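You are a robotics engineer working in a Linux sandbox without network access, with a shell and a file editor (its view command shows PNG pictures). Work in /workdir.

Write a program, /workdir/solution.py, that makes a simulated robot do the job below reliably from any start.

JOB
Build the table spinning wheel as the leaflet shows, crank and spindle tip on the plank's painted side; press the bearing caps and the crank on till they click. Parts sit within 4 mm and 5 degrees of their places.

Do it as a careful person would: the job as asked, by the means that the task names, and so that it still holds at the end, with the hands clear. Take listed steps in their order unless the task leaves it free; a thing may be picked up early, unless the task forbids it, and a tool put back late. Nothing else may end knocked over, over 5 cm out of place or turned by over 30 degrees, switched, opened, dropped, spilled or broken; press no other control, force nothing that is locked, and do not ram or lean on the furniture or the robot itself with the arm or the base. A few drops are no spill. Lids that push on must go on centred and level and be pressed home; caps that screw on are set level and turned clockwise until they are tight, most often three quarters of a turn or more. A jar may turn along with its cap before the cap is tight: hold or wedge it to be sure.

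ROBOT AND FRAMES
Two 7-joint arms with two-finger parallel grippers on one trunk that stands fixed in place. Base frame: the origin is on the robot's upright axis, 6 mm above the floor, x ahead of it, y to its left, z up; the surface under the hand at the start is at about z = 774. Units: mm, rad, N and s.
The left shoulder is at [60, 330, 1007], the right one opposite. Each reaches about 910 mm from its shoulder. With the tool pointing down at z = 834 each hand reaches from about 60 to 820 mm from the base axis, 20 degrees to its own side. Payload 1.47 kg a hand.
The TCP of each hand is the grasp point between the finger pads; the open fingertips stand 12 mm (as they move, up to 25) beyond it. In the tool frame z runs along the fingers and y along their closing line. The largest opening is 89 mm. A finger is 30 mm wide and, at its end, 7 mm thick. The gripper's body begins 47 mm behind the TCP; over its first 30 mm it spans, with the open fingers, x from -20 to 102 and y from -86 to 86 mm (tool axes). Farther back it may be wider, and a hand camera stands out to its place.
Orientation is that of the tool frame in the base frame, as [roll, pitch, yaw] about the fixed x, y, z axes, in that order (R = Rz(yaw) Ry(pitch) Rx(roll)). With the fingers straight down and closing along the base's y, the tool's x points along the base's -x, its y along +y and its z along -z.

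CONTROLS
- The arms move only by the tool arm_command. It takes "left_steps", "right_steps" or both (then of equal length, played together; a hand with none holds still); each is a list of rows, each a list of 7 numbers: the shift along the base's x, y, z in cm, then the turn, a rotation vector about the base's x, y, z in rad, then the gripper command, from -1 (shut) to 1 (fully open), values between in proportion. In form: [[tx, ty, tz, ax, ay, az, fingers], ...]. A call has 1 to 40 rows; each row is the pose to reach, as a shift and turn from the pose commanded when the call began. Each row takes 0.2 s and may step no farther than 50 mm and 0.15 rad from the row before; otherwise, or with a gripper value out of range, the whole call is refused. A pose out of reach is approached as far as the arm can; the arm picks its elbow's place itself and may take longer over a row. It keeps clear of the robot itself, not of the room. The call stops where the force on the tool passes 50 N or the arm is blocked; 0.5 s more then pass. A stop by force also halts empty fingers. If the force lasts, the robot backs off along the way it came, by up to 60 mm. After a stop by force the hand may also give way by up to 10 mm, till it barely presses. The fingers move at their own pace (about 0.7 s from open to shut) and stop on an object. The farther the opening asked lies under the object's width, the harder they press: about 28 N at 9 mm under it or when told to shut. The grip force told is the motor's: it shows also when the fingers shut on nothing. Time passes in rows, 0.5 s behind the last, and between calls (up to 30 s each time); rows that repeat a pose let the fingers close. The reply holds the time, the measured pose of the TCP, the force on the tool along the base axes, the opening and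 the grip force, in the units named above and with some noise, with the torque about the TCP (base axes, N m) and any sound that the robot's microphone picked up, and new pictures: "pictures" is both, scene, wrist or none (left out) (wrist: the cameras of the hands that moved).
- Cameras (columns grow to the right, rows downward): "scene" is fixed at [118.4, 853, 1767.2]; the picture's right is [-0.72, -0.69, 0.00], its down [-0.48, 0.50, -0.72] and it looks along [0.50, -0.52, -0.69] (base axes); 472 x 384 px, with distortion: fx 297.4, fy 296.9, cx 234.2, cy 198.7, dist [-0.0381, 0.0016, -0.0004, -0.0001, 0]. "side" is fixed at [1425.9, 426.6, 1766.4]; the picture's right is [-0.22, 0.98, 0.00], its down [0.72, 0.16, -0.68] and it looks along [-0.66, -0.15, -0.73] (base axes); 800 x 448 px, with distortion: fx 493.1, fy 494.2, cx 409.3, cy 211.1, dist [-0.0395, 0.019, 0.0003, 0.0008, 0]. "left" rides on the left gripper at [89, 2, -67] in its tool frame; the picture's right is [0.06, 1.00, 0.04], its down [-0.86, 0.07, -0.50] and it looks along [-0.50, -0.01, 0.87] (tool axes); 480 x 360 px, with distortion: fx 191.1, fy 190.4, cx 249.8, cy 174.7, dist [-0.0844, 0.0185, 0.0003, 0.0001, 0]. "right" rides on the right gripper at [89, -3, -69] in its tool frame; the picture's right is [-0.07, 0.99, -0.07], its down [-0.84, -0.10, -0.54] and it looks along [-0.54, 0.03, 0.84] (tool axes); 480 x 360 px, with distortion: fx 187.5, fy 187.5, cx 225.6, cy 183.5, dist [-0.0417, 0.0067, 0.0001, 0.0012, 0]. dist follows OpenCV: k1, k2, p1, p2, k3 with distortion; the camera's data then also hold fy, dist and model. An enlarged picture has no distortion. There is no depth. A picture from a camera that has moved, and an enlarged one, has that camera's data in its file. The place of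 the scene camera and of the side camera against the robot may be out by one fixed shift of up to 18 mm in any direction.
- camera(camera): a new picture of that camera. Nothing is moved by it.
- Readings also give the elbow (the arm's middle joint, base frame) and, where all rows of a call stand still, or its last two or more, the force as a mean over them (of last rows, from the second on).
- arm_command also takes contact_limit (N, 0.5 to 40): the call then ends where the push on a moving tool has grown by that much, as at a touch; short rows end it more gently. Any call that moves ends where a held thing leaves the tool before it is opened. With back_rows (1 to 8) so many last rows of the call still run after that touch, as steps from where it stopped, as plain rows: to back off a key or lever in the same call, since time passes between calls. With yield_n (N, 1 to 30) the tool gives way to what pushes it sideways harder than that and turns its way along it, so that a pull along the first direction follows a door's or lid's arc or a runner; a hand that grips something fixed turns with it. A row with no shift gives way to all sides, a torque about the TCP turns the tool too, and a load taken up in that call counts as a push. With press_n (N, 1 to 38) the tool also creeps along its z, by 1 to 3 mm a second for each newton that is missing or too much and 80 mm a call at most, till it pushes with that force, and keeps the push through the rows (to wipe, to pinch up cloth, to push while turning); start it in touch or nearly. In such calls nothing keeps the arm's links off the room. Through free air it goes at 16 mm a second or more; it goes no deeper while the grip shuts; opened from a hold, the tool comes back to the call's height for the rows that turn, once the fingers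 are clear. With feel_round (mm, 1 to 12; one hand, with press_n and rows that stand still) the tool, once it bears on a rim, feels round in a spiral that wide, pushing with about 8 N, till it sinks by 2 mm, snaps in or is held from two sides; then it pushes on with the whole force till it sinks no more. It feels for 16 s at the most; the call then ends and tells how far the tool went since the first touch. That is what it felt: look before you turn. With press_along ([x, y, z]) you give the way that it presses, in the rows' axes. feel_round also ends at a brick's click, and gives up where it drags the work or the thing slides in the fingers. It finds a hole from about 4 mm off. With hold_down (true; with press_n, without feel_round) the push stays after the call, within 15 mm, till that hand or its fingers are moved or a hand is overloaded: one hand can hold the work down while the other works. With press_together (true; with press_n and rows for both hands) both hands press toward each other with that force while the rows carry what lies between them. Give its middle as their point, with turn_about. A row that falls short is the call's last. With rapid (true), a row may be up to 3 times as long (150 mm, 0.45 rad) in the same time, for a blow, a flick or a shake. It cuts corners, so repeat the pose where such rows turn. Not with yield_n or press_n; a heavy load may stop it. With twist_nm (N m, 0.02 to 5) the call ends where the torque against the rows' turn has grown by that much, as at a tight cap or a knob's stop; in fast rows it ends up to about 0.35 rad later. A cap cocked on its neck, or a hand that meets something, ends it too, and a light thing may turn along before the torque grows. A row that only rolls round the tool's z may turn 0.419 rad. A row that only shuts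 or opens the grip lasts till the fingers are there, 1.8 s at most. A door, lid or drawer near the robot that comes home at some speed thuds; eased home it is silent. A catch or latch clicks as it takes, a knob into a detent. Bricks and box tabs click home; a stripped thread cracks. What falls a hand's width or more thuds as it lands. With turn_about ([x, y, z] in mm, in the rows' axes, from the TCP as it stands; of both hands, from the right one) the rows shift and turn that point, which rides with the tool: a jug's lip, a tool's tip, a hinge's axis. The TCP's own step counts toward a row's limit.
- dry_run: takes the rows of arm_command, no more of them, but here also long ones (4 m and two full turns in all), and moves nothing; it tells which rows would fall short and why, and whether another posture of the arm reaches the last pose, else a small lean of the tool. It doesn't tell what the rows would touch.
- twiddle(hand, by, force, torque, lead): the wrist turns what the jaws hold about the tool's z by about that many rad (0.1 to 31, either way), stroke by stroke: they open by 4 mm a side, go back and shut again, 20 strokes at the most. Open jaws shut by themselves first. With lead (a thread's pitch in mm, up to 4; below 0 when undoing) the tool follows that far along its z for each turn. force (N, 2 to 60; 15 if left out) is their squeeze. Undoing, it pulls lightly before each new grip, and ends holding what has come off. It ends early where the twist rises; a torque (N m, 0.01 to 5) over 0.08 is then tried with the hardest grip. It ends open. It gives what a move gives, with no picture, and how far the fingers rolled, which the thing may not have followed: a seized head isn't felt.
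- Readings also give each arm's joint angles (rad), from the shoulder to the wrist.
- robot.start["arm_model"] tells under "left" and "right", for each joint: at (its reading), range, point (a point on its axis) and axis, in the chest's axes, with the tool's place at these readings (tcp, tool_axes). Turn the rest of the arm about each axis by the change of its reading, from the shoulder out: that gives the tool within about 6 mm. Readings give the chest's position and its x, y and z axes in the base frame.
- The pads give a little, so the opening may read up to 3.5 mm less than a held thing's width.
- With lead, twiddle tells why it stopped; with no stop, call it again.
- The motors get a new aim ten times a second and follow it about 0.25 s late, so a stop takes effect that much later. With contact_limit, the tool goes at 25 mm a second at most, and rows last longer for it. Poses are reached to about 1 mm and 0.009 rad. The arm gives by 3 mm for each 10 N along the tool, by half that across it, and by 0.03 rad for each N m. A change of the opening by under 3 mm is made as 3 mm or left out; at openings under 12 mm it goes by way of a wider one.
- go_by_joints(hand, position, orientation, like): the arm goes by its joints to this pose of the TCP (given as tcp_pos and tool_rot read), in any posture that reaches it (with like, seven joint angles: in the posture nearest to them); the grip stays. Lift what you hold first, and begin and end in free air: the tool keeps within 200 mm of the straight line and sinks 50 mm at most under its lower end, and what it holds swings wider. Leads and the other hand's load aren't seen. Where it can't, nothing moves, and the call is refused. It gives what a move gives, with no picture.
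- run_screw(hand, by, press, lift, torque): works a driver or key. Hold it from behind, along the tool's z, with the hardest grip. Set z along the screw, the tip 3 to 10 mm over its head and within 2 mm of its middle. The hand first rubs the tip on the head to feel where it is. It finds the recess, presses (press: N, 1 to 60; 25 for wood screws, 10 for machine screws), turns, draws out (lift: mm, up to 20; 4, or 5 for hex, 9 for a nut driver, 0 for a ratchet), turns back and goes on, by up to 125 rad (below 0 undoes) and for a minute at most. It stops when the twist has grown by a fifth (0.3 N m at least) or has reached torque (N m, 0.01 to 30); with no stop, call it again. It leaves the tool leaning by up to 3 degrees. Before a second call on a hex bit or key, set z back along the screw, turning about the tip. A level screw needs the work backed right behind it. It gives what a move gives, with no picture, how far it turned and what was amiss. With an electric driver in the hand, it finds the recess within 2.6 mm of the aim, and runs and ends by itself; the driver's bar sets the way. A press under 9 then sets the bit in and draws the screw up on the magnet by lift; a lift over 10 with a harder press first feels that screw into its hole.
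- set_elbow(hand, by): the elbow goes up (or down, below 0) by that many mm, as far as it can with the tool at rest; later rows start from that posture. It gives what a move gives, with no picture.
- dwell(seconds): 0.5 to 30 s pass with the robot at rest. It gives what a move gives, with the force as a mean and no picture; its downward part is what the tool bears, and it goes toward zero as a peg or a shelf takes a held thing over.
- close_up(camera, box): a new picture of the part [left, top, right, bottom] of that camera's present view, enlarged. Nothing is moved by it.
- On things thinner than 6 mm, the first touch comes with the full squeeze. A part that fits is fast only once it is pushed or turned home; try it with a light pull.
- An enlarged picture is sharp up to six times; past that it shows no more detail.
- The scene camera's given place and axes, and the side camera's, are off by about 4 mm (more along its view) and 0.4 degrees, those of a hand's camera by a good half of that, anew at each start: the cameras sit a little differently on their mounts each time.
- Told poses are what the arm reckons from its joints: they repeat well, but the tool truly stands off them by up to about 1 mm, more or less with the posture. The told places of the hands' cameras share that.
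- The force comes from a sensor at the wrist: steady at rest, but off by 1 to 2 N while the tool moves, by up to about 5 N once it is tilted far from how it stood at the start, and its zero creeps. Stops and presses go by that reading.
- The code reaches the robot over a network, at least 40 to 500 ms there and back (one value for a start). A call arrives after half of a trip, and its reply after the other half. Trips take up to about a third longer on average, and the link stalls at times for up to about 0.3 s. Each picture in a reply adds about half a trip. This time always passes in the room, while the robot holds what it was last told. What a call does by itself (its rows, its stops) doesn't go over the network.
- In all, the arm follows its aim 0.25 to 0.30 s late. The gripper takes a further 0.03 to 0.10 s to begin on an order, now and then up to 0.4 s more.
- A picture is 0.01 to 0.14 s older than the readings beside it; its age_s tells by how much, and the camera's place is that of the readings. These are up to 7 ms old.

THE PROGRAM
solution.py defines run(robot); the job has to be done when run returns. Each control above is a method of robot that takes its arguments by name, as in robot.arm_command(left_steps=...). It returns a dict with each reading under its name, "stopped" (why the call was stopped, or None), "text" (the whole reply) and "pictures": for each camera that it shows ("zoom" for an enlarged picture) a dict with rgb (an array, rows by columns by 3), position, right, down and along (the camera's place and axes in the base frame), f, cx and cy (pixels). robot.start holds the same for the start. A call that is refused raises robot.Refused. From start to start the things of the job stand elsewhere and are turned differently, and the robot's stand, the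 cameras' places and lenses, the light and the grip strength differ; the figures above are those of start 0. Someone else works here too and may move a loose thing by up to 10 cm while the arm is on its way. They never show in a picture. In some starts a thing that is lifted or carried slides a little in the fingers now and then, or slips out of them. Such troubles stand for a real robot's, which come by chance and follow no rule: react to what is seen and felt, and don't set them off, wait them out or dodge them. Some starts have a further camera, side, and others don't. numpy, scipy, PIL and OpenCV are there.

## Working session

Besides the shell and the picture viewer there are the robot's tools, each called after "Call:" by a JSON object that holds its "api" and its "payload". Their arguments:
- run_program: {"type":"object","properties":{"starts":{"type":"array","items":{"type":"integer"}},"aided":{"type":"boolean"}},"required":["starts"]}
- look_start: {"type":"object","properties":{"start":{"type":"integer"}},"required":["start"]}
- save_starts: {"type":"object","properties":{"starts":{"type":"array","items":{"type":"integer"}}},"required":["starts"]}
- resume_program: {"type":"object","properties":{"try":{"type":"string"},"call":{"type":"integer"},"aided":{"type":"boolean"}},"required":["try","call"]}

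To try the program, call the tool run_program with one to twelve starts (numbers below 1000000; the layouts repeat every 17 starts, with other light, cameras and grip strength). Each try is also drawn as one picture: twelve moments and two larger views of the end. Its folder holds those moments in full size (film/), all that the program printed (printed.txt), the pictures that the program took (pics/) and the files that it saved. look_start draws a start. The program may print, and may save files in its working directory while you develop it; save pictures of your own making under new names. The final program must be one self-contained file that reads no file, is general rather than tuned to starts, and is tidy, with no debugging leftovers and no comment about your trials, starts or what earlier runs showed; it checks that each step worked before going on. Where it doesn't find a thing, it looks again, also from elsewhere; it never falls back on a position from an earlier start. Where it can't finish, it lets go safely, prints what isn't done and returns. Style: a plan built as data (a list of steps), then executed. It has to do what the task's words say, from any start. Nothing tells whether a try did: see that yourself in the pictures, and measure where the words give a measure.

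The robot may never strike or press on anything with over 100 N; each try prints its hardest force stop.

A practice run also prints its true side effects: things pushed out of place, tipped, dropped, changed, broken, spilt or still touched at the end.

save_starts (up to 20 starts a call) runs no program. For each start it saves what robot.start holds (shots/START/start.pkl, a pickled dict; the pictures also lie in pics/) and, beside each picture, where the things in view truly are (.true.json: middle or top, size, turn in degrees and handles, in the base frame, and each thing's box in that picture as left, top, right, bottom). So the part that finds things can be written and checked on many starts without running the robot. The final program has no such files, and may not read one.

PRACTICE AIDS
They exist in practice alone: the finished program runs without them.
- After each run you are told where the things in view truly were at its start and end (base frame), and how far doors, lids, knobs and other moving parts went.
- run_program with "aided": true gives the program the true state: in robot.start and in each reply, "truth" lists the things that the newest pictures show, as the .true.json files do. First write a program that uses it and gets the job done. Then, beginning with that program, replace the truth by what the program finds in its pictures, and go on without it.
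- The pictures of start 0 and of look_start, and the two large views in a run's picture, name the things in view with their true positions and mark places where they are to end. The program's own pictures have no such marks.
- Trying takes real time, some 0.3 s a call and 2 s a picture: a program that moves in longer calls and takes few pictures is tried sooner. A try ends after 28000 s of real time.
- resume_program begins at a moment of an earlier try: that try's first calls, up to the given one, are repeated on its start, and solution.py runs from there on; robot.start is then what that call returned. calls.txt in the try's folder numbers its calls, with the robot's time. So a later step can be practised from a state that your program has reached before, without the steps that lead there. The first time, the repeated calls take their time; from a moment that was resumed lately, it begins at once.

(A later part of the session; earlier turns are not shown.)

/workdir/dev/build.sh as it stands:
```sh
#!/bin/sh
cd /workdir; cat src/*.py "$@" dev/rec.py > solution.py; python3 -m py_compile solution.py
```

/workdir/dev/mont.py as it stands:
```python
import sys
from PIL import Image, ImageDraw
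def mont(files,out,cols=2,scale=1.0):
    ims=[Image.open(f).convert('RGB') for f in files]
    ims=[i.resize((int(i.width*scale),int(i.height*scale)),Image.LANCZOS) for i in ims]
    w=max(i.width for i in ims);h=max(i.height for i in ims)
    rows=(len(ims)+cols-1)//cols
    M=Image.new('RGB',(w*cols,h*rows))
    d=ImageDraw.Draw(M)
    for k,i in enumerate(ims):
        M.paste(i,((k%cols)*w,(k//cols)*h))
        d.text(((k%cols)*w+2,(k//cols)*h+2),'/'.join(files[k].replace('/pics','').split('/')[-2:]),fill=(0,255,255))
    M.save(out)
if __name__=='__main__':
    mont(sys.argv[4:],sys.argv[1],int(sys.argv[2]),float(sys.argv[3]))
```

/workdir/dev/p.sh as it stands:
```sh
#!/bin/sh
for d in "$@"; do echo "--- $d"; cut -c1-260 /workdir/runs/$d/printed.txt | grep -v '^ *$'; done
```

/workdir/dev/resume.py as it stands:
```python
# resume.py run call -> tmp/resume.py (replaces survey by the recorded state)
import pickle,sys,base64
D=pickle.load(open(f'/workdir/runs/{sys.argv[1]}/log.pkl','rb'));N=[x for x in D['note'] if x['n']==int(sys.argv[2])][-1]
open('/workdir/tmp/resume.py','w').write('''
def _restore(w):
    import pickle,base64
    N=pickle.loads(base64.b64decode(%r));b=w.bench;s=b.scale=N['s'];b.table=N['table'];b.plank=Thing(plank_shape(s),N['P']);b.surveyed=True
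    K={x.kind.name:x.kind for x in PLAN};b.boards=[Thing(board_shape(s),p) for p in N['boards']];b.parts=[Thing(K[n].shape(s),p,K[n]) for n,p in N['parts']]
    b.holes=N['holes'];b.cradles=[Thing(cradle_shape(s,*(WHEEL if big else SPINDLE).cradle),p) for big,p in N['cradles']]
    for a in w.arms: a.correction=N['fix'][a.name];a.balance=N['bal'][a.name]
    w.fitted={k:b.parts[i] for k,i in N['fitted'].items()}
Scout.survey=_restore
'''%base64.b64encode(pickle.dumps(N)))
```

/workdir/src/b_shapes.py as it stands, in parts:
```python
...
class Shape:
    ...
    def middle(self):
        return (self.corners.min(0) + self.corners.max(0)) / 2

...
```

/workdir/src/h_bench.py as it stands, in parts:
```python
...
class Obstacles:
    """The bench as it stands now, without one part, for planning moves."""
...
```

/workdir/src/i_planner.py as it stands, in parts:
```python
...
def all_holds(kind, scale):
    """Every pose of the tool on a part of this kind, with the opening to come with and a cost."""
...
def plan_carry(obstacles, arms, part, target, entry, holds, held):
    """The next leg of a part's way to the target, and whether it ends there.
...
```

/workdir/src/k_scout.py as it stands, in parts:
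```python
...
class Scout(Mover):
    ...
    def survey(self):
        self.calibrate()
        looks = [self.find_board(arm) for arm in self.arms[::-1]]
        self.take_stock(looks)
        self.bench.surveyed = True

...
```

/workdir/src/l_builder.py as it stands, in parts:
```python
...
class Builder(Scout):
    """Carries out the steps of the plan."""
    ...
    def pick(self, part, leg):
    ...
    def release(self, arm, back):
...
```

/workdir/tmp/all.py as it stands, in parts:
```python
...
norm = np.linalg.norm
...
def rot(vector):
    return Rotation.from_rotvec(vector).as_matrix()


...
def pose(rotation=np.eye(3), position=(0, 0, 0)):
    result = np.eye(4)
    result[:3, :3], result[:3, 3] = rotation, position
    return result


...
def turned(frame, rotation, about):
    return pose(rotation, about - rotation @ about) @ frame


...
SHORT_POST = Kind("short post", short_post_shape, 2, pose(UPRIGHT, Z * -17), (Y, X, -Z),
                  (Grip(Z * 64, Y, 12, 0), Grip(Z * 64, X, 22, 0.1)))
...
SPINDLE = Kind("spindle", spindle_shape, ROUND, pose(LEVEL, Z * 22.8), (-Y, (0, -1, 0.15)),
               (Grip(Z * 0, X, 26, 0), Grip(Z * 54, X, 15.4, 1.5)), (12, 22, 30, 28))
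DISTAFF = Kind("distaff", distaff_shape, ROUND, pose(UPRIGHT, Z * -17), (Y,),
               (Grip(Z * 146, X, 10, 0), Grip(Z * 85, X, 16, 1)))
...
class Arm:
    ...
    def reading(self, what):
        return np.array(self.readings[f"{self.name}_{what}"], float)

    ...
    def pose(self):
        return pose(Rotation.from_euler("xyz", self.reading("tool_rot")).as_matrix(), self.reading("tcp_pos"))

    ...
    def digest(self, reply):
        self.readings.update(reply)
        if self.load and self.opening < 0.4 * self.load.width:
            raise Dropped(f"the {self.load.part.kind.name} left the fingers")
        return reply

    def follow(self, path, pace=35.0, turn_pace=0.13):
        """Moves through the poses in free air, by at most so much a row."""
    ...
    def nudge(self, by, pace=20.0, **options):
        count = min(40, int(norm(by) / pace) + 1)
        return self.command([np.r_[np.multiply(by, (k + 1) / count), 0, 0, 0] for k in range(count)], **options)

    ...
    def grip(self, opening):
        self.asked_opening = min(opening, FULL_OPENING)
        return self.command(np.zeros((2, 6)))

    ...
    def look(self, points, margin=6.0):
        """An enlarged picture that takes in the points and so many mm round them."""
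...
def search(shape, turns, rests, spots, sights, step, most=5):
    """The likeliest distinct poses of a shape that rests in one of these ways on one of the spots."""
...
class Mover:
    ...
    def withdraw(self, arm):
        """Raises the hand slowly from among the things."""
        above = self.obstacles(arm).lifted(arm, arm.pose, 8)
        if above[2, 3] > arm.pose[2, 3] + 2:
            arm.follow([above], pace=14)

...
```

```bash
cd /workdir && dev/p.sh $(ls runs | tail -1)
```

```text
--- 011_start5
== #2 t=228 rear cap
  pick left cost 1.5 lean [0, 0] open 47
  #4 see bearing cap 0.72 d[-0.3  0.4 -0. ] r[-0.  -0.   0.8] err [-0.4 -0.  -0.4]
  #11 see HELD bearing cap 0.66 d[-0.2 -0.1  0.6] r[ 0.1  0.  -0.1] err [-0.6  0.  -1.1]
  #15 see HELD bearing cap 0.12 d[1.1 0.  1.1] r[-0.  -0.5  0. ] err [ 0.8 -0.3 -0.6]
  #16 see tall post 0.57 d[ 0.3  0.2 -0. ] r[-0.  -0.  -0.2] err [ 0.1  0.6 -1.4]
  #20 short 1.0 w 36.4
  #24 see bearing cap 0.43 d[-0.9 -0.3 -0. ] r[ 0.   0.5 -1.2] err [ 0.1 -0.4 -0.6]
  off [ 0.1 -0.3 -1.1] [-0.2  0.9 -0.9]
== #24 t=260 front cap
  pick left cost 1.5 lean [0, 0] open 47
  #27 see bearing cap 0.65 d[0.1 0.  0. ] r[-0.   0.   0.7] err [ 0.4  0.1 -0.2]
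  #35 see HELD bearing cap 0.45 d[-0.8 -0.  -0.3] r[-0.1  3.1  0.1] err [ 0.1  0.5 -0.3]
  #39 see HELD bearing cap 0.50 d[-0.1  0.2  0. ] r[-0.1 -0.5 -0.2] err [ 0.4  0.2 -0.3]
  #40 see tall post 0.78 d[ 0.3  0.3 -0. ] r[ 0.  -0.   0.6] err [ 0.5  0.1 -1.4]
  #44 short 2.2 w 36.7
  #48 see bearing cap 0.44 d[-1.1  0.9 -0.2] r[ 0.1  0.3 -0.2] err [ 0.6 -0.7  0.3]
  off [ 0.1 -0.7 -0.1] [-0.4  0.1 -0. ]
== #48 t=296 crank
  pick right cost 1.7 lean [0, 0] open 23
  #51 see crank 0.59 d[ 0.  -0.8  0. ] r[-0.   0.  -1.3] err [ 1.  -0.   0.2]
  #59 see HELD crank 0.53 d[ 0.7 -0.2 -0.2] r[-0.1 -2.4 -0.2] err [ 1.5  0.2 -0.6]
  #64 see HELD crank 0.46 d[ 0.7 -0.5 -0.4] r[ 0.3 -0.  -0.1] err [ 0.1  1.1 -0.6]
   #68 stopped in row 3 (right hand): F changed by as much as was asked [-0.1, -0.2, 0.4]
  #68 short -0.4 w 13.6
  pick left cost 2.7 lean [45, 45] open 32
  #75 see crank 0.62 d[-0.3 -0.6 -0. ] r[ 0.   0.  -0.6] err [-0.8 -0.3 -0.1]
  #83 see HELD crank 0.69 d[-0.2 -0.2 -0.5] r[ 0.5 -0.6 -0.6] err [ 0.8  0.1 -0. ]
  #88 see HELD crank 0.63 d[ 0.4 -0.  -0.7] r[ 0.  -1.  -0.2] err [-0.3 -0.7 -1. ]
  #89 see wheel 0.75 d[-1.7 -0.6 -0. ] r[-0.   0.  -0.3] err [ 0.2 -0.5 -1.4]
  #91 short -3.3 w 21.9
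  #95 see crank 0.60 d[-0.1 -0.4 -0.1] r[ 0.1 -0.2  0.2] err [-1.2 -4.   0.6]
  off [-0.2 -1.6 -1.9] [ 0.8 -0.5  0.1]
== #95 t=376 rear short post
  pick right cost 0.5 lean [15, 15] open 31
  #98 see short post 0.73 d[-0.5 -0.6 -0. ] r[-0.  -0.  -2.9] err [ 0.2 -0.1 -0.3]
  #106 see HELD short post 0.80 d[-0.1 -0.5  0.7] r[-0.3 -0.7 -0.2] err [ 0.9 -0.3 -1. ]
   #110 stopped in row 3 (right hand): F changed by as much as was asked [-1.5, -1.2, -1.2]
 run
    try: _run(Rec(robot))
         ~~~~^^^^^^^^^^^^
  File "solution.py", line 1650, in run
    builder.carry_out(step)
    ~~~~~~~~~~~~~~~~~^^^^^^
  File "solution.py", line 1691, in new
    r=old(s,*a,**k)
  File "solution.py", line 1641, in carry_out
    return self.insert(leg.arm, step, inv(target) @ leg.end @ turn)
           ~~~~~~~~~~~^^^^^^^^^^^^^^^^^^^^^^^^^^^^^^^^^^^^^^^^^^^^^
  File "solution.py", line 1609, in insert
    self.travel(arm, shifted(self.place(step) @ turn, -self.way(step) * (depth + HOVER)) @ inv(arm.load.offset))
    ~~~~~~~~~~~^^^^^^^^^^^^^^^^^^^^^^^^^^^^^^^^^^^^^^^^^^^^^^^^^^^^^^^^^^^^^^^^^^^^^^^^^^^^^^^^^^^^^^^^^^^^^^^^^
  File "solution.py", line 1319, in travel
    self.cross(arm, goal)
    ~~~~~~~~~~^^^^^^^^^^^
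  File "solution.py", line 1328, in cross
    self.creep(arm, goal)
    ~~~~~~~~~~^^^^^^^^^^^
  File "solution.py", line 1332, in creep
    raise Trouble(f"the {arm.name} hand met something")
<run_path>.Trouble: the right hand met something
```

```bash
cd /workdir && rm -f tmp/a.png && cat > dev/calls.py <<'E'
import pickle,sys,re
D=pickle.load(open(f'/workdir/runs/{sys.argv[1]}/log.pkl','rb'))
for a in sys.argv[2:]:
  i,j=map(int,(a+'-'+a).split('-')[:2])
  for l in D['log'][i-1:j]:
    if l['call']=='close_up': continue
    for h in('left','right'):
      if h+'_steps' in l['args'] or l['args'].get('hand')==h or l['call']=='dwell':
        g=lambda k:re.search(k+r': (.*)',l['text']).group(1).replace(', ',' ')
        print(l['n'],h[0],g('clock'),g(h+'_tcp_pos'),'F',g(h+'_ft_force'),'M',g(h+'_moment'),'w',g(h+'_gripper_width'),g(h+'_finger_force'),len(l['args'].get(h+'_steps',[])),{k:v for k,v in l['args'].items() if 'steps' not in k} or '')
E
python3 dev/calls.py 011_start5 19-21 43-45 90-92 101-110; echo; python3 dev/calls.py 010_start5 61-66 84-88 106-110; ls runs/011_start5/film; python3 dev/mont.py tmp/a.png 2 1 $(ls runs/011_start5/film/* | tail -4)
```

```text
19 l 254.2 [464.3 90.7 955.6] F [0.0 -0.1 0.3] M [0.02 -0.01 0.0] w 36.4 27.8 3 
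20 l 256.0 [464.9 90.4 945.1] F [-0.3 0.2 5.2] M [-0.06 0.0 -0.01] w 36.4 28.0 6 {'contact_limit': 30}
21 l 257.6 [464.7 90.5 945.2] F [-0.2 0.0 0.7] M [-0.02 -0.03 0.0] w 46.8 0.1 2 
43 l 290.3 [434.2 9.7 954.7] F [-0.2 -0.2 0.3] M [0.03 -0.03 -0.01] w 36.7 28.1 3 
44 l 292.1 [434.8 8.5 946.1] F [-1.3 0.2 8.5] M [0.0 0.01 0.01] w 36.7 27.9 6 {'contact_limit': 30}
45 l 293.8 [434.7 8.8 946.4] F [-0.1 -0.1 0.8] M [0.01 -0.02 -0.01] w 46.8 0.1 2 
90 l 369.4 [413.6 -41.4 921.3] F [-0.3 -0.4 0.6] M [-0.05 -0.02 -0.03] w 21.9 28.2 3 
91 l 371.8 [421.1 -22.1 922.1] F [-0.5 -1.4 0.1] M [0.0 -0.01 -0.01] w 21.9 27.7 9 {'contact_limit': 30}
92 l 373.0 [421.1 -22.1 922.1] F [-0.4 -0.7 0.6] M [0.0 -0.03 -0.02] w 32.0 0.1 2 
101 r 390.5 [525.5 -227.9 905.5] F [-0.3 -0.2 0.0] M [0.0 -0.03 -0.01] w 30.8 0.1 3 
102 r 391.7 [525.2 -227.0 904.7] F [-0.2 -0.3 -0.1] M [0.02 -0.01 0.01] w 30.8 0.0 3 
103 r 394.3 [525.2 -227.7 857.7] F [-0.3 -0.1 0.1] M [0.0 -0.03 0.01] w 30.8 0.1 3 {'contact_limit': 5.0}
104 r 395.1 [524.8 -227.5 856.4] F [-0.2 -0.2 -0.1] M [0.0 -0.02 0.01] w 30.8 0.1 1 {'contact_limit': 5.0}
105 r 396.5 [525.1 -227.5 856.5] F [0.9 -0.3 0.1] M [0.01 -0.07 0.0] w 21.2 27.5 2 
107 r 398.4 [524.2 -227.8 879.2] F [-1.2 0.3 -6.1] M [0.12 0.24 -0.04] w 21.2 28.3 2 {'contact_limit': 15}
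108 r 400.2 [524.2 -228.3 939.0] F [-1.1 0.0 -6.7] M [0.15 0.5 -0.15] w 21.6 27.5 6 
109 r 402.9 [669.4 -5.7 946.8] F [-5.1 -1.8 2.3] M [-0.08 0.15 -0.39] w 22.4 27.7 10 
110 r 406.2 [669.2 -8.3 890.0] F [-1.5 -1.2 -1.2] M [0.25 0.35 -0.15] w 23.6 28.1 3 {'contact_limit': 5.0}

61 l 139.5 [568.0 377.8 910.3] F [0.5 -0.3 0.6] M [0.03 0.06 0.0] w 24.8 0.0 3 {'contact_limit': 5.0}
62 l 140.3 [568.4 378.2 909.9] F [0.5 -0.1 0.3] M [0.01 0.07 0.0] w 24.8 0.0 1 {'contact_limit': 5.0}
63 l 141.5 [568.4 378.2 909.8] F [0.5 -0.1 0.5] M [0.01 0.06 0.0] w 15.6 27.5 2 
64 l 143.0 [569.0 377.7 931.6] F [0.3 -0.3 -0.1] M [0.04 0.05 0.0] w 15.6 27.6 2 {'contact_limit': 15}
65 l 144.9 [568.5 377.8 993.4] F [0.3 -0.5 -0.3] M [0.08 0.04 0.0] w 15.6 28.2 6 
66 l 147.8 [459.7 82.8 992.4] F [0.5 -0.5 0.0] M [0.07 0.07 0.0] w 15.6 27.8 11 
84 l 173.7 [553.0 473.2 909.7] F [0.2 -0.6 0.4] M [0.09 0.02 0.0] w 24.8 0.1 1 {'contact_limit': 5.0}
85 l 174.9 [553.0 473.2 909.7] F [0.1 -0.5 0.4] M [0.08 0.01 0.0] w 15.1 27.8 2 
86 l 176.4 [552.5 473.1 931.9] F [0.3 -0.5 0.1] M [0.07 0.04 0.0] w 15.1 28.2 2 {'contact_limit': 15}
87 l 178.3 [552.4 472.9 993.1] F [0.3 -0.4 -0.1] M [0.05 0.04 -0.01] w 15.1 28.1 6 
88 l 183.1 [436.0 18.1 992.9] F [0.2 0.0 0.3] M [0.01 0.03 0.0] w 15.1 28.0 21 
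106 l 208.4 [663.5 440.7 978.2] F [-0.3 -0.6 0.9] M [0.0 -0.04 -0.01] w 22.8 28.2 2 
107 l 209.9 [663.5 441.4 1000.4] F [0.4 -0.1 -1.9] M [0.0 0.04 -0.01] w 22.8 27.7 2 {'contact_limit': 15}
108 l 211.3 [663.4 441.3 1040.9] F [0.0 -0.7 -1.4] M [0.1 0.0 -0.02] w 22.8 27.7 4 
109 l 215.6 [449.7 49.5 1041.6] F [0.3 -0.5 -1.5] M [0.07 0.03 -0.01] w 22.8 28.2 18 
110 l 216.8 [449.9 51.0 1027.7] F [0.5 -0.3 -1.1] M [0.04 0.06 0.0] w 22.8 27.9 1 {'contact_limit': 5.0}
00_0s.png
01_22s.png
02_53s.png
03_76s.png
04_94s.png
05_139s.png
06_175s.png
07_207s.png
08_244s.png
09_286s.png
10_356s.png
11_406s.png
```

View /workdir/tmp/a.png

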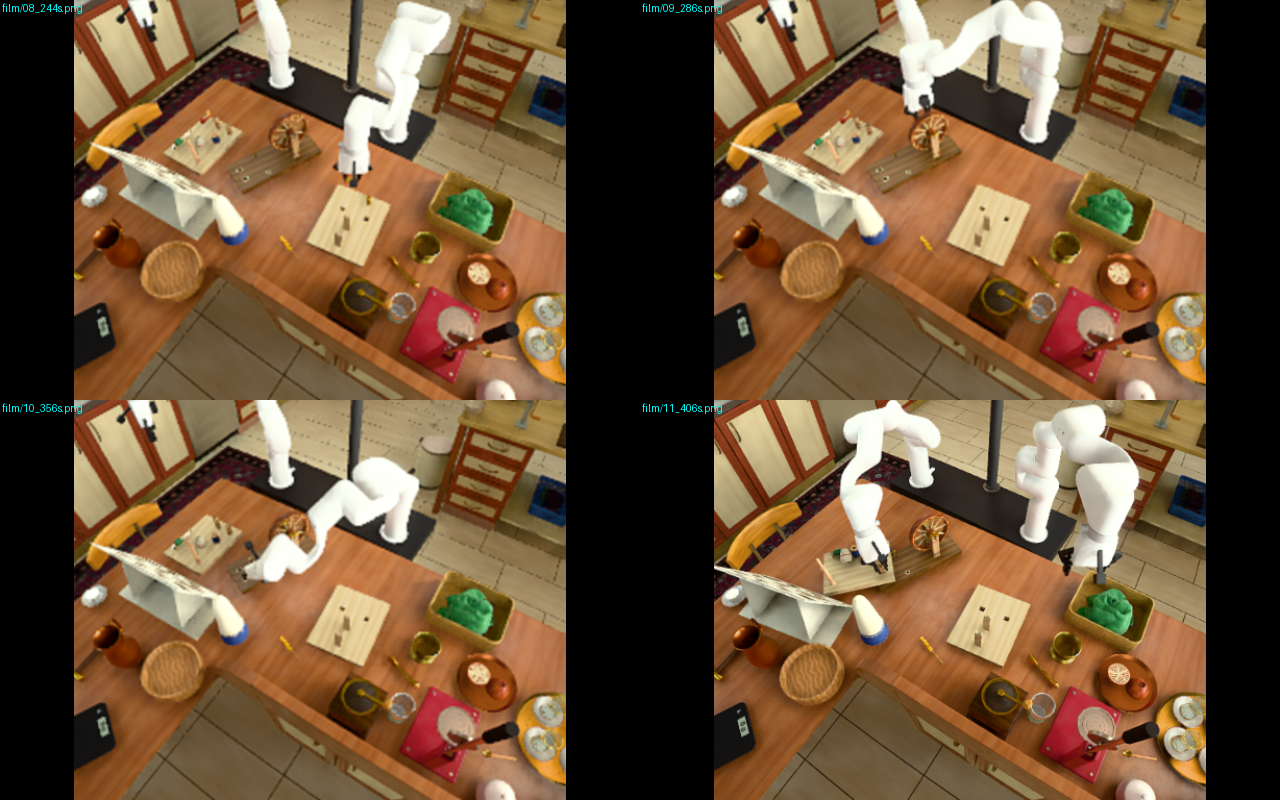

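```bash
cd /workdir && wc -l runs/011_start5/calls.txt; sed -n '225,228p' runs/011_start5/calls.txt; cat > tmp/x.py <<'E'
def run(robot):
    w=Builder(robot);a=w.arms[1];a.asked_opening=0
    def show(t=''): print(t,a.pose[:3,3],a.reading('ft_force'),a.reading('moment')*100,np.degrees(a.reading('tool_rot')),a.opening)
    show()
    for k in range(12):
        a.nudge(Z*2);show(k)
    a.look(a.pose[:3,3]-Z*70,25)
E
dev/build.sh tmp/x.py
```

```text
231 runs/011_start5/calls.txt
225 395.1 s arm_command
226 396.5 s arm_command
227 396.6 s close_up
228 398.4 s arm_command
```

Call:
{"api": "resume_program", "payload": {"try": "011_start5", "call": 226, "aided": true}}

```text
start 5: the program ran to its end; ended at 407 s after 15 calls; force stops 0; side effects: sw stub0 is still touched; picture: runs/012_start5/film.png
truly, at the start (base frame, mm): spinning wheel plank middle [525.0, 22.0, 816.0], turned -21.0 degrees; tall post middle [553.0, 473.0, 856.0], turned 99.0 degrees; short post middle [525.0, -226.0, 828.0], turned -177.0 degrees; tall post middle [568.0, 378.0, 856.0], turned 99.0 degrees; short post middle [529.0, -293.0, 827.0], turned -88.0 degrees; spoked wheel middle [655.0, 441.0, 895.0], turned -81.0 degrees; green spindle middle [676.0, -363.0, 828.0], turned -87.0 degrees; distaff middle [718.0, -220.0, 869.0], turned 151.0 degrees; dressed wool cone middle [644.0, -277.0, 834.0], turned 2.0 degrees; blue yarn bobbin middle [590.0, -244.0, 828.0], turned 111.0 degrees; bearing cap middle [485.0, 441.0, 818.0], turned 33.0 degrees; bearing cap middle [488.0, 364.0, 818.0], turned 123.0 degrees; red crank middle [524.0, -380.0, 825.0], turned -93.0 degrees; spindle parts board middle [625.0, -293.0, 809.0], turned -87.0 degrees
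truly, at the end (base frame, mm): spinning wheel plank middle [525.0, 22.0, 816.0], turned -21.0 degrees; tall post middle [436.0, 18.0, 860.0], turned -21.0 degrees; short post middle [525.0, -227.0, 851.0], turned -177.0 degrees; tall post middle [461.0, 85.0, 860.0], turned 159.0 degrees; short post middle [528.0, -297.0, 842.0], turned -88.0 degrees; spoked wheel middle [447.0, 48.0, 916.0], turned -21.0 degrees; green spindle middle [675.0, -366.0, 832.0], turned -87.0 degrees; distaff middle [718.0, -230.0, 889.0], turned 151.0 degrees; dressed wool cone middle [644.0, -282.0, 848.0], turned 2.0 degrees; blue yarn bobbin middle [590.0, -248.0, 847.0], turned 111.0 degrees; bearing cap middle [436.0, 17.0, 932.0], turned -21.0 degrees; bearing cap middle [462.0, 87.0, 932.0], turned -21.0 degrees; red crank middle [425.0, -12.0, 896.0], turned -21.0 degrees; spindle parts board middle [624.0, -295.0, 822.0], turned -87.0 degrees; saffron mortar middle [545.0, 701.0, 819.0], turned -87.0 degrees; leaflet middle [890.0, -199.0, 917.0], turned -84.0 degrees
```

```bash
cd /workdir && dev/p.sh $(ls runs | tail -1)
```

```text
--- 012_start5
 [ 525.2 -227.8  856.6] [ 0.9 -0.3  0.1] [ 1. -7.  0.] [-180.   -14.5   92.6] 21.2
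0 [ 524.9 -228.   856.6] [ 1.1 -0.5 -4.7] [ -1. -11.   0.] [-179.9  -14.5   92.6] 21.2
1 [ 524.8 -227.8  858.7] [ 0.3 -0.4 -5.6] [-5.  0.  1.] [-179.8  -14.5   92.6] 21.2
2 [ 524.8 -227.5  861.1] [ 0.4 -0.5 -5.7] [-4.  2.  0.] [-179.8  -14.5   92.5] 21.2
3 [ 524.3 -227.4  864.3] [ 0.6 -0.8 -5.4] [1. 5. 0.] [-179.7  -14.5   92.5] 21.2
4 [ 524.6 -227.7  866.4] [-1.1  0.1 -5.7] [7. 9. 0.] [-179.6  -14.6   92.5] 21.2
5 [ 524.9 -227.9  868.9] [-0.1 -0.4 -5.8] [ 2.  5. -1.] [-179.7  -14.6   92.5] 21.2
6 [ 525.1 -227.6  870.5] [ 0.  -0.4 -5.8] [-4.  0. -3.] [-179.8  -14.5   92.5] 21.2
7 [ 525.2 -227.8  872.9] [ 0.7 -0.9 -5.9] [-3.  3. -2.] [-179.8  -14.5   92.5] 21.2
8 [ 525.2 -227.8  874.3] [ 0.5 -0.7 -5.8] [-6. -2. -4.] [-179.8  -14.4   92.5] 21.2
9 [ 525.1 -228.2  876.9] [ 0.7 -0.8 -6.1] [-2.  3. -2.] [-179.8  -14.5   92.5] 21.2
10 [ 525.1 -228.2  879.2] [ 0.6 -0.8 -5.8] [-3.  2. -3.] [-179.8  -14.5   92.5] 21.2
11 [ 525.2 -228.1  880.4] [ 0.3 -0.8 -5.9] [-4. -1. -5.] [-179.8  -14.5   92.5] 21.2
```

```bash
cd /workdir && rm -f tmp/a.png; ls runs/012_start5/pics runs/011_start5/pics | grep zoom.png | tail -5; python3 dev/mont.py tmp/a.png 3 1 runs/012_start5/pics/*zoom.png $(ls runs/011_start5/pics/*zoom.png | tail -2)
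```

```text
244_zoom.png
251_zoom.png
254_zoom.png
263_zoom.png
278_zoom.png
```

View /workdir/tmp/a.png

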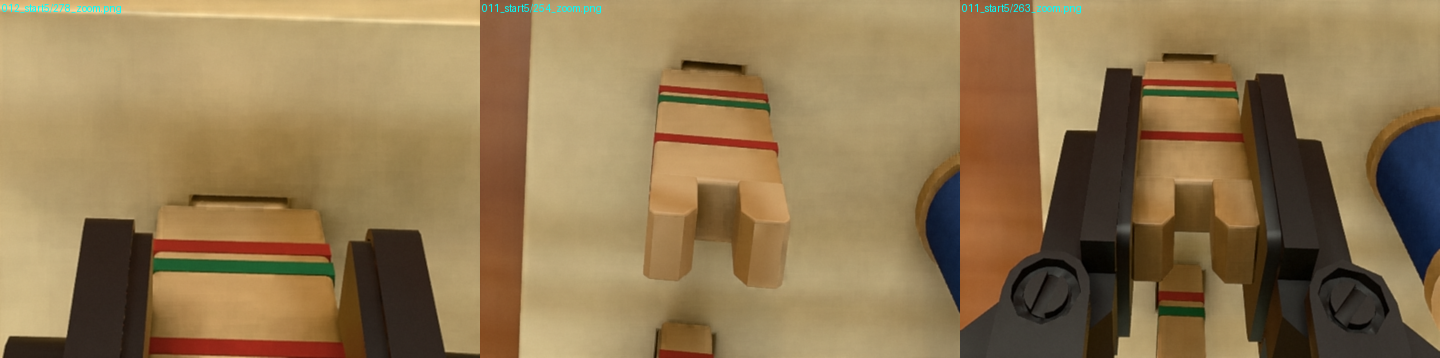

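```bash
cd /workdir && cat > tmp/x.py <<'E'
def run(robot):
    w=Builder(robot);w.survey();a=w.arms[1];a.asked_opening=0
    def show(t=''): print(t,a.pose[:3,3],a.reading('ft_force'),a.reading('moment')*100,a.opening)
    T=a.pose
    a.nudge(Z*5,pace=1);show('lift')
    a.digest(robot.dwell(seconds=10));show('dwell')
    tenon=np.array([525,-226.5,803])
    for name,ax,amp in(('twist',Z,.1),('rockx',X,.06),('rocky',Y,.06)):
        P=a.pose
        for k in(1,-1,0):
            a.follow([turned(P,rot(ax*amp*k),tenon)],pace=5,turn_pace=.05);show(name)
    for d in(X,-X,-X,X,Y,-Y,-Y,Y): a.nudge(d*2);show('shift')
    a.follow([T],pace=2);show('back')
    a.grip(31);a.grip(0);a.nudge(Z*5,pace=1);show('again');a.follow([T],pace=2);a.grip(31);w.withdraw(a)
    for part in [p for p in w.bench.parts if p.kind in(SHORT_POST,DISTAFF,SPINDLE) and norm(p.middle[:2]-tenon[:2])>20]:
        leg,_=plan_carry(Obstacles(w.bench,part),[a],part,part.pose,0*Z,all_holds(part.kind,w.bench.scale),None)
        w.pick(part,leg);show(part.kind.name);a.nudge(-Z*22,pace=3,contact_limit=10);w.release(a,0*Z)
E
python3 dev/resume.py 011_start5 95; dev/build.sh tmp/x.py tmp/resume.py
```

```text
(no output)
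```

Call:
{"api": "resume_program", "payload": {"try": "011_start5", "call": 226, "aided": true}}

```text
start 5: the program ran to its end; ended at 483 s after 58 calls; force stops 0; side effects: none; picture: runs/013_start5/film.png
truly, at the start (base frame, mm): spinning wheel plank middle [525.0, 22.0, 816.0], turned -21.0 degrees; tall post middle [553.0, 473.0, 856.0], turned 99.0 degrees; short post middle [525.0, -226.0, 828.0], turned -177.0 degrees; tall post middle [568.0, 378.0, 856.0], turned 99.0 degrees; short post middle [529.0, -293.0, 827.0], turned -88.0 degrees; spoked wheel middle [655.0, 441.0, 895.0], turned -81.0 degrees; green spindle middle [676.0, -363.0, 828.0], turned -87.0 degrees; distaff middle [718.0, -220.0, 869.0], turned 151.0 degrees; dressed wool cone middle [644.0, -277.0, 834.0], turned 2.0 degrees; blue yarn bobbin middle [590.0, -244.0, 828.0], turned 111.0 degrees; bearing cap middle [485.0, 441.0, 818.0], turned 33.0 degrees; bearing cap middle [488.0, 364.0, 818.0], turned 123.0 degrees; red crank middle [524.0, -380.0, 825.0], turned -93.0 degrees; spindle parts board middle [625.0, -293.0, 809.0], turned -87.0 degrees
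truly, at the end (base frame, mm): spinning wheel plank middle [525.0, 22.0, 816.0], turned -21.0 degrees; tall post middle [436.0, 18.0, 860.0], turned -21.0 degrees; short post middle [525.0, -226.0, 832.0], turned -177.0 degrees; tall post middle [461.0, 85.0, 860.0], turned 159.0 degrees; short post middle [528.0, -293.0, 827.0], turned -89.0 degrees; spoked wheel middle [447.0, 48.0, 916.0], turned -21.0 degrees; green spindle middle [675.0, -364.0, 828.0], turned -88.0 degrees; distaff middle [718.0, -222.0, 869.0], turned 150.0 degrees; dressed wool cone middle [643.0, -278.0, 834.0], turned 2.0 degrees; blue yarn bobbin middle [590.0, -245.0, 828.0], turned 110.0 degrees; bearing cap middle [436.0, 17.0, 932.0], turned -21.0 degrees; bearing cap middle [462.0, 87.0, 932.0], turned -21.0 degrees; red crank middle [425.0, -12.0, 896.0], turned -21.0 degrees; spindle parts board middle [624.0, -294.0, 809.0], turned -88.0 degrees; leaflet middle [890.0, -199.0, 917.0], turned -84.0 degrees; saffron mortar middle [545.0, 701.0, 819.0], turned -87.0 degrees
```

```bash
cd /workdir && dev/p.sh $(ls runs | tail -1)
```

```text
--- 013_start5
lift [ 524.5 -227.7  860. ] [ 0.1 -0.5 -5.7] [-1.  1.  1.] 21.2
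dwell [ 524.5 -227.7  860.1] [-0.6 -0.1 -5.5] [ 1. -2.  1.] 21.2
twist [ 524.6 -228.3  860.4] [-1.2 -1.7 -5.4] [ -6.   3. -44.] 21.6
twist [ 525.  -226.6  859.8] [ 0.3  1.  -5.3] [10. -3. 46.] 21.6
twist [ 524.6 -228.1  860.6] [ 0.1 -0.5 -5.3] [ 0. -7. -6.] 21.2
rockx [ 524.1 -231.3  859.6] [-0.8  0.3 -5.2] [-4.  3. -2.] 21.2
rockx [ 524.6 -225.3  860.9] [-0.9  0.5 -5.1] [ 5. -3.  1.] 21.2
rockx [ 524.7 -228.3  860.7] [-0.1 -0.5 -5.2] [-6. -7.  0.] 21.2
rocky [ 528.4 -227.7  861.1] [-2.8  0.7 -3.1] [  9. -42.  -3.] 21.2
rocky [ 520.7 -228.7  860.1] [ 1.1 -0.8 -5.5] [-5. 24.  7.] 21.2
rocky [ 524.6 -227.8  861. ] [-1.5  0.5 -5.2] [ 9. -2.  7.] 21.2
shift [ 527.4 -227.9  860.8] [-1.9  0.9 -5. ] [ 3. -4.  2.] 21.2
shift [ 525.5 -228.5  861.1] [ 0.8 -1.2 -5.6] [ -1. -14.   6.] 21.2
shift [ 523.5 -228.6  860.7] [ 1.4 -0.6 -4.7] [  1. -11.   9.] 21.2
shift [ 524.3 -227.7  860.9] [-3.  -0.8 -1.2] [-2. 10.  4.] 21.2
shift [ 525.2 -226.6  860.8] [-0.7 -1.4 -3.8] [-3. -2.  3.] 21.2
shift [ 525.  -227.1  860.9] [-0.1  1.2 -3.6] [10. -7.  2.] 21.2
shift [ 524.6 -228.9  860.9] [-1.4  2.1 -2.7] [17.  0.  8.] 21.2
shift [ 524.8 -228.8  861. ] [-2.3  0.2 -4. ] [9. 4. 7.] 21.2
back [ 525.5 -227.6  861. ] [-5.7 -2.2  5.2] [-6. 26. -6.] 21.2
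again [ 525.6 -227.1  861. ] [-0.1 -1.8 -4.9] [ -4.  -1. -10.] 21.2
  pick right cost 0.2 lean [15, 15] open 20
  #30 see distaff 0.60 d[ 0.7 -1.8 -0. ] r[-0.  -0.   0.3] err [ 0.7  1.1 -0. ]
  #38 see HELD distaff 0.58 d[-0.1 -0.4  0.4] r[ 0.1 -0.1  0. ] err [ 0.5  0.6 -0.4]
distaff [ 717.3 -221.8  958. ] [-0.6 -0.4  0. ] [ 2. -5.  1.] 9.5
  pick right cost 0.9 lean [0, 0] open 35
  #45 see spindle 0.58 d[-1.7 -1.3 -0. ] r[ 0.  -0.  -0.6] err [-0.7  0.9  0.3]
  #53 see HELD spindle 0.46 d[ 0.2 -0.2  0.5] r[-0.   0.1  0.1] err [-0.5  1.1 -0.3]
spindle [ 696.3 -362.3  856.2] [-0.4 -0.3 -0.4] [ 2. -6.  0.] 24.8
Traceback (most recent call last):
  File "solution.py", line 1735, in run
    try: _run(Rec(robot))
         ~~~~^^^^^^^^^^^^
  File "solution.py", line 1666, in run
    leg,_=plan_carry(Obstacles(w.bench,part),[a],part,part.pose,0*Z,all_holds(part.kind,w.bench.scale),None)
          ~~~~~~~~~~^^^^^^^^^^^^^^^^^^^^^^^^^^^^^^^^^^^^^^^^^^^^^^^^^^^^^^^^^^^^^^^^^^^^^^^^^^^^^^^^^^^^^^^^
  File "solution.py", line 1285, in plan_carry
    raise Trouble(f"no grip takes the {part.kind.name} to its place")
<run_path>.Trouble: no grip takes the short post to its place
```

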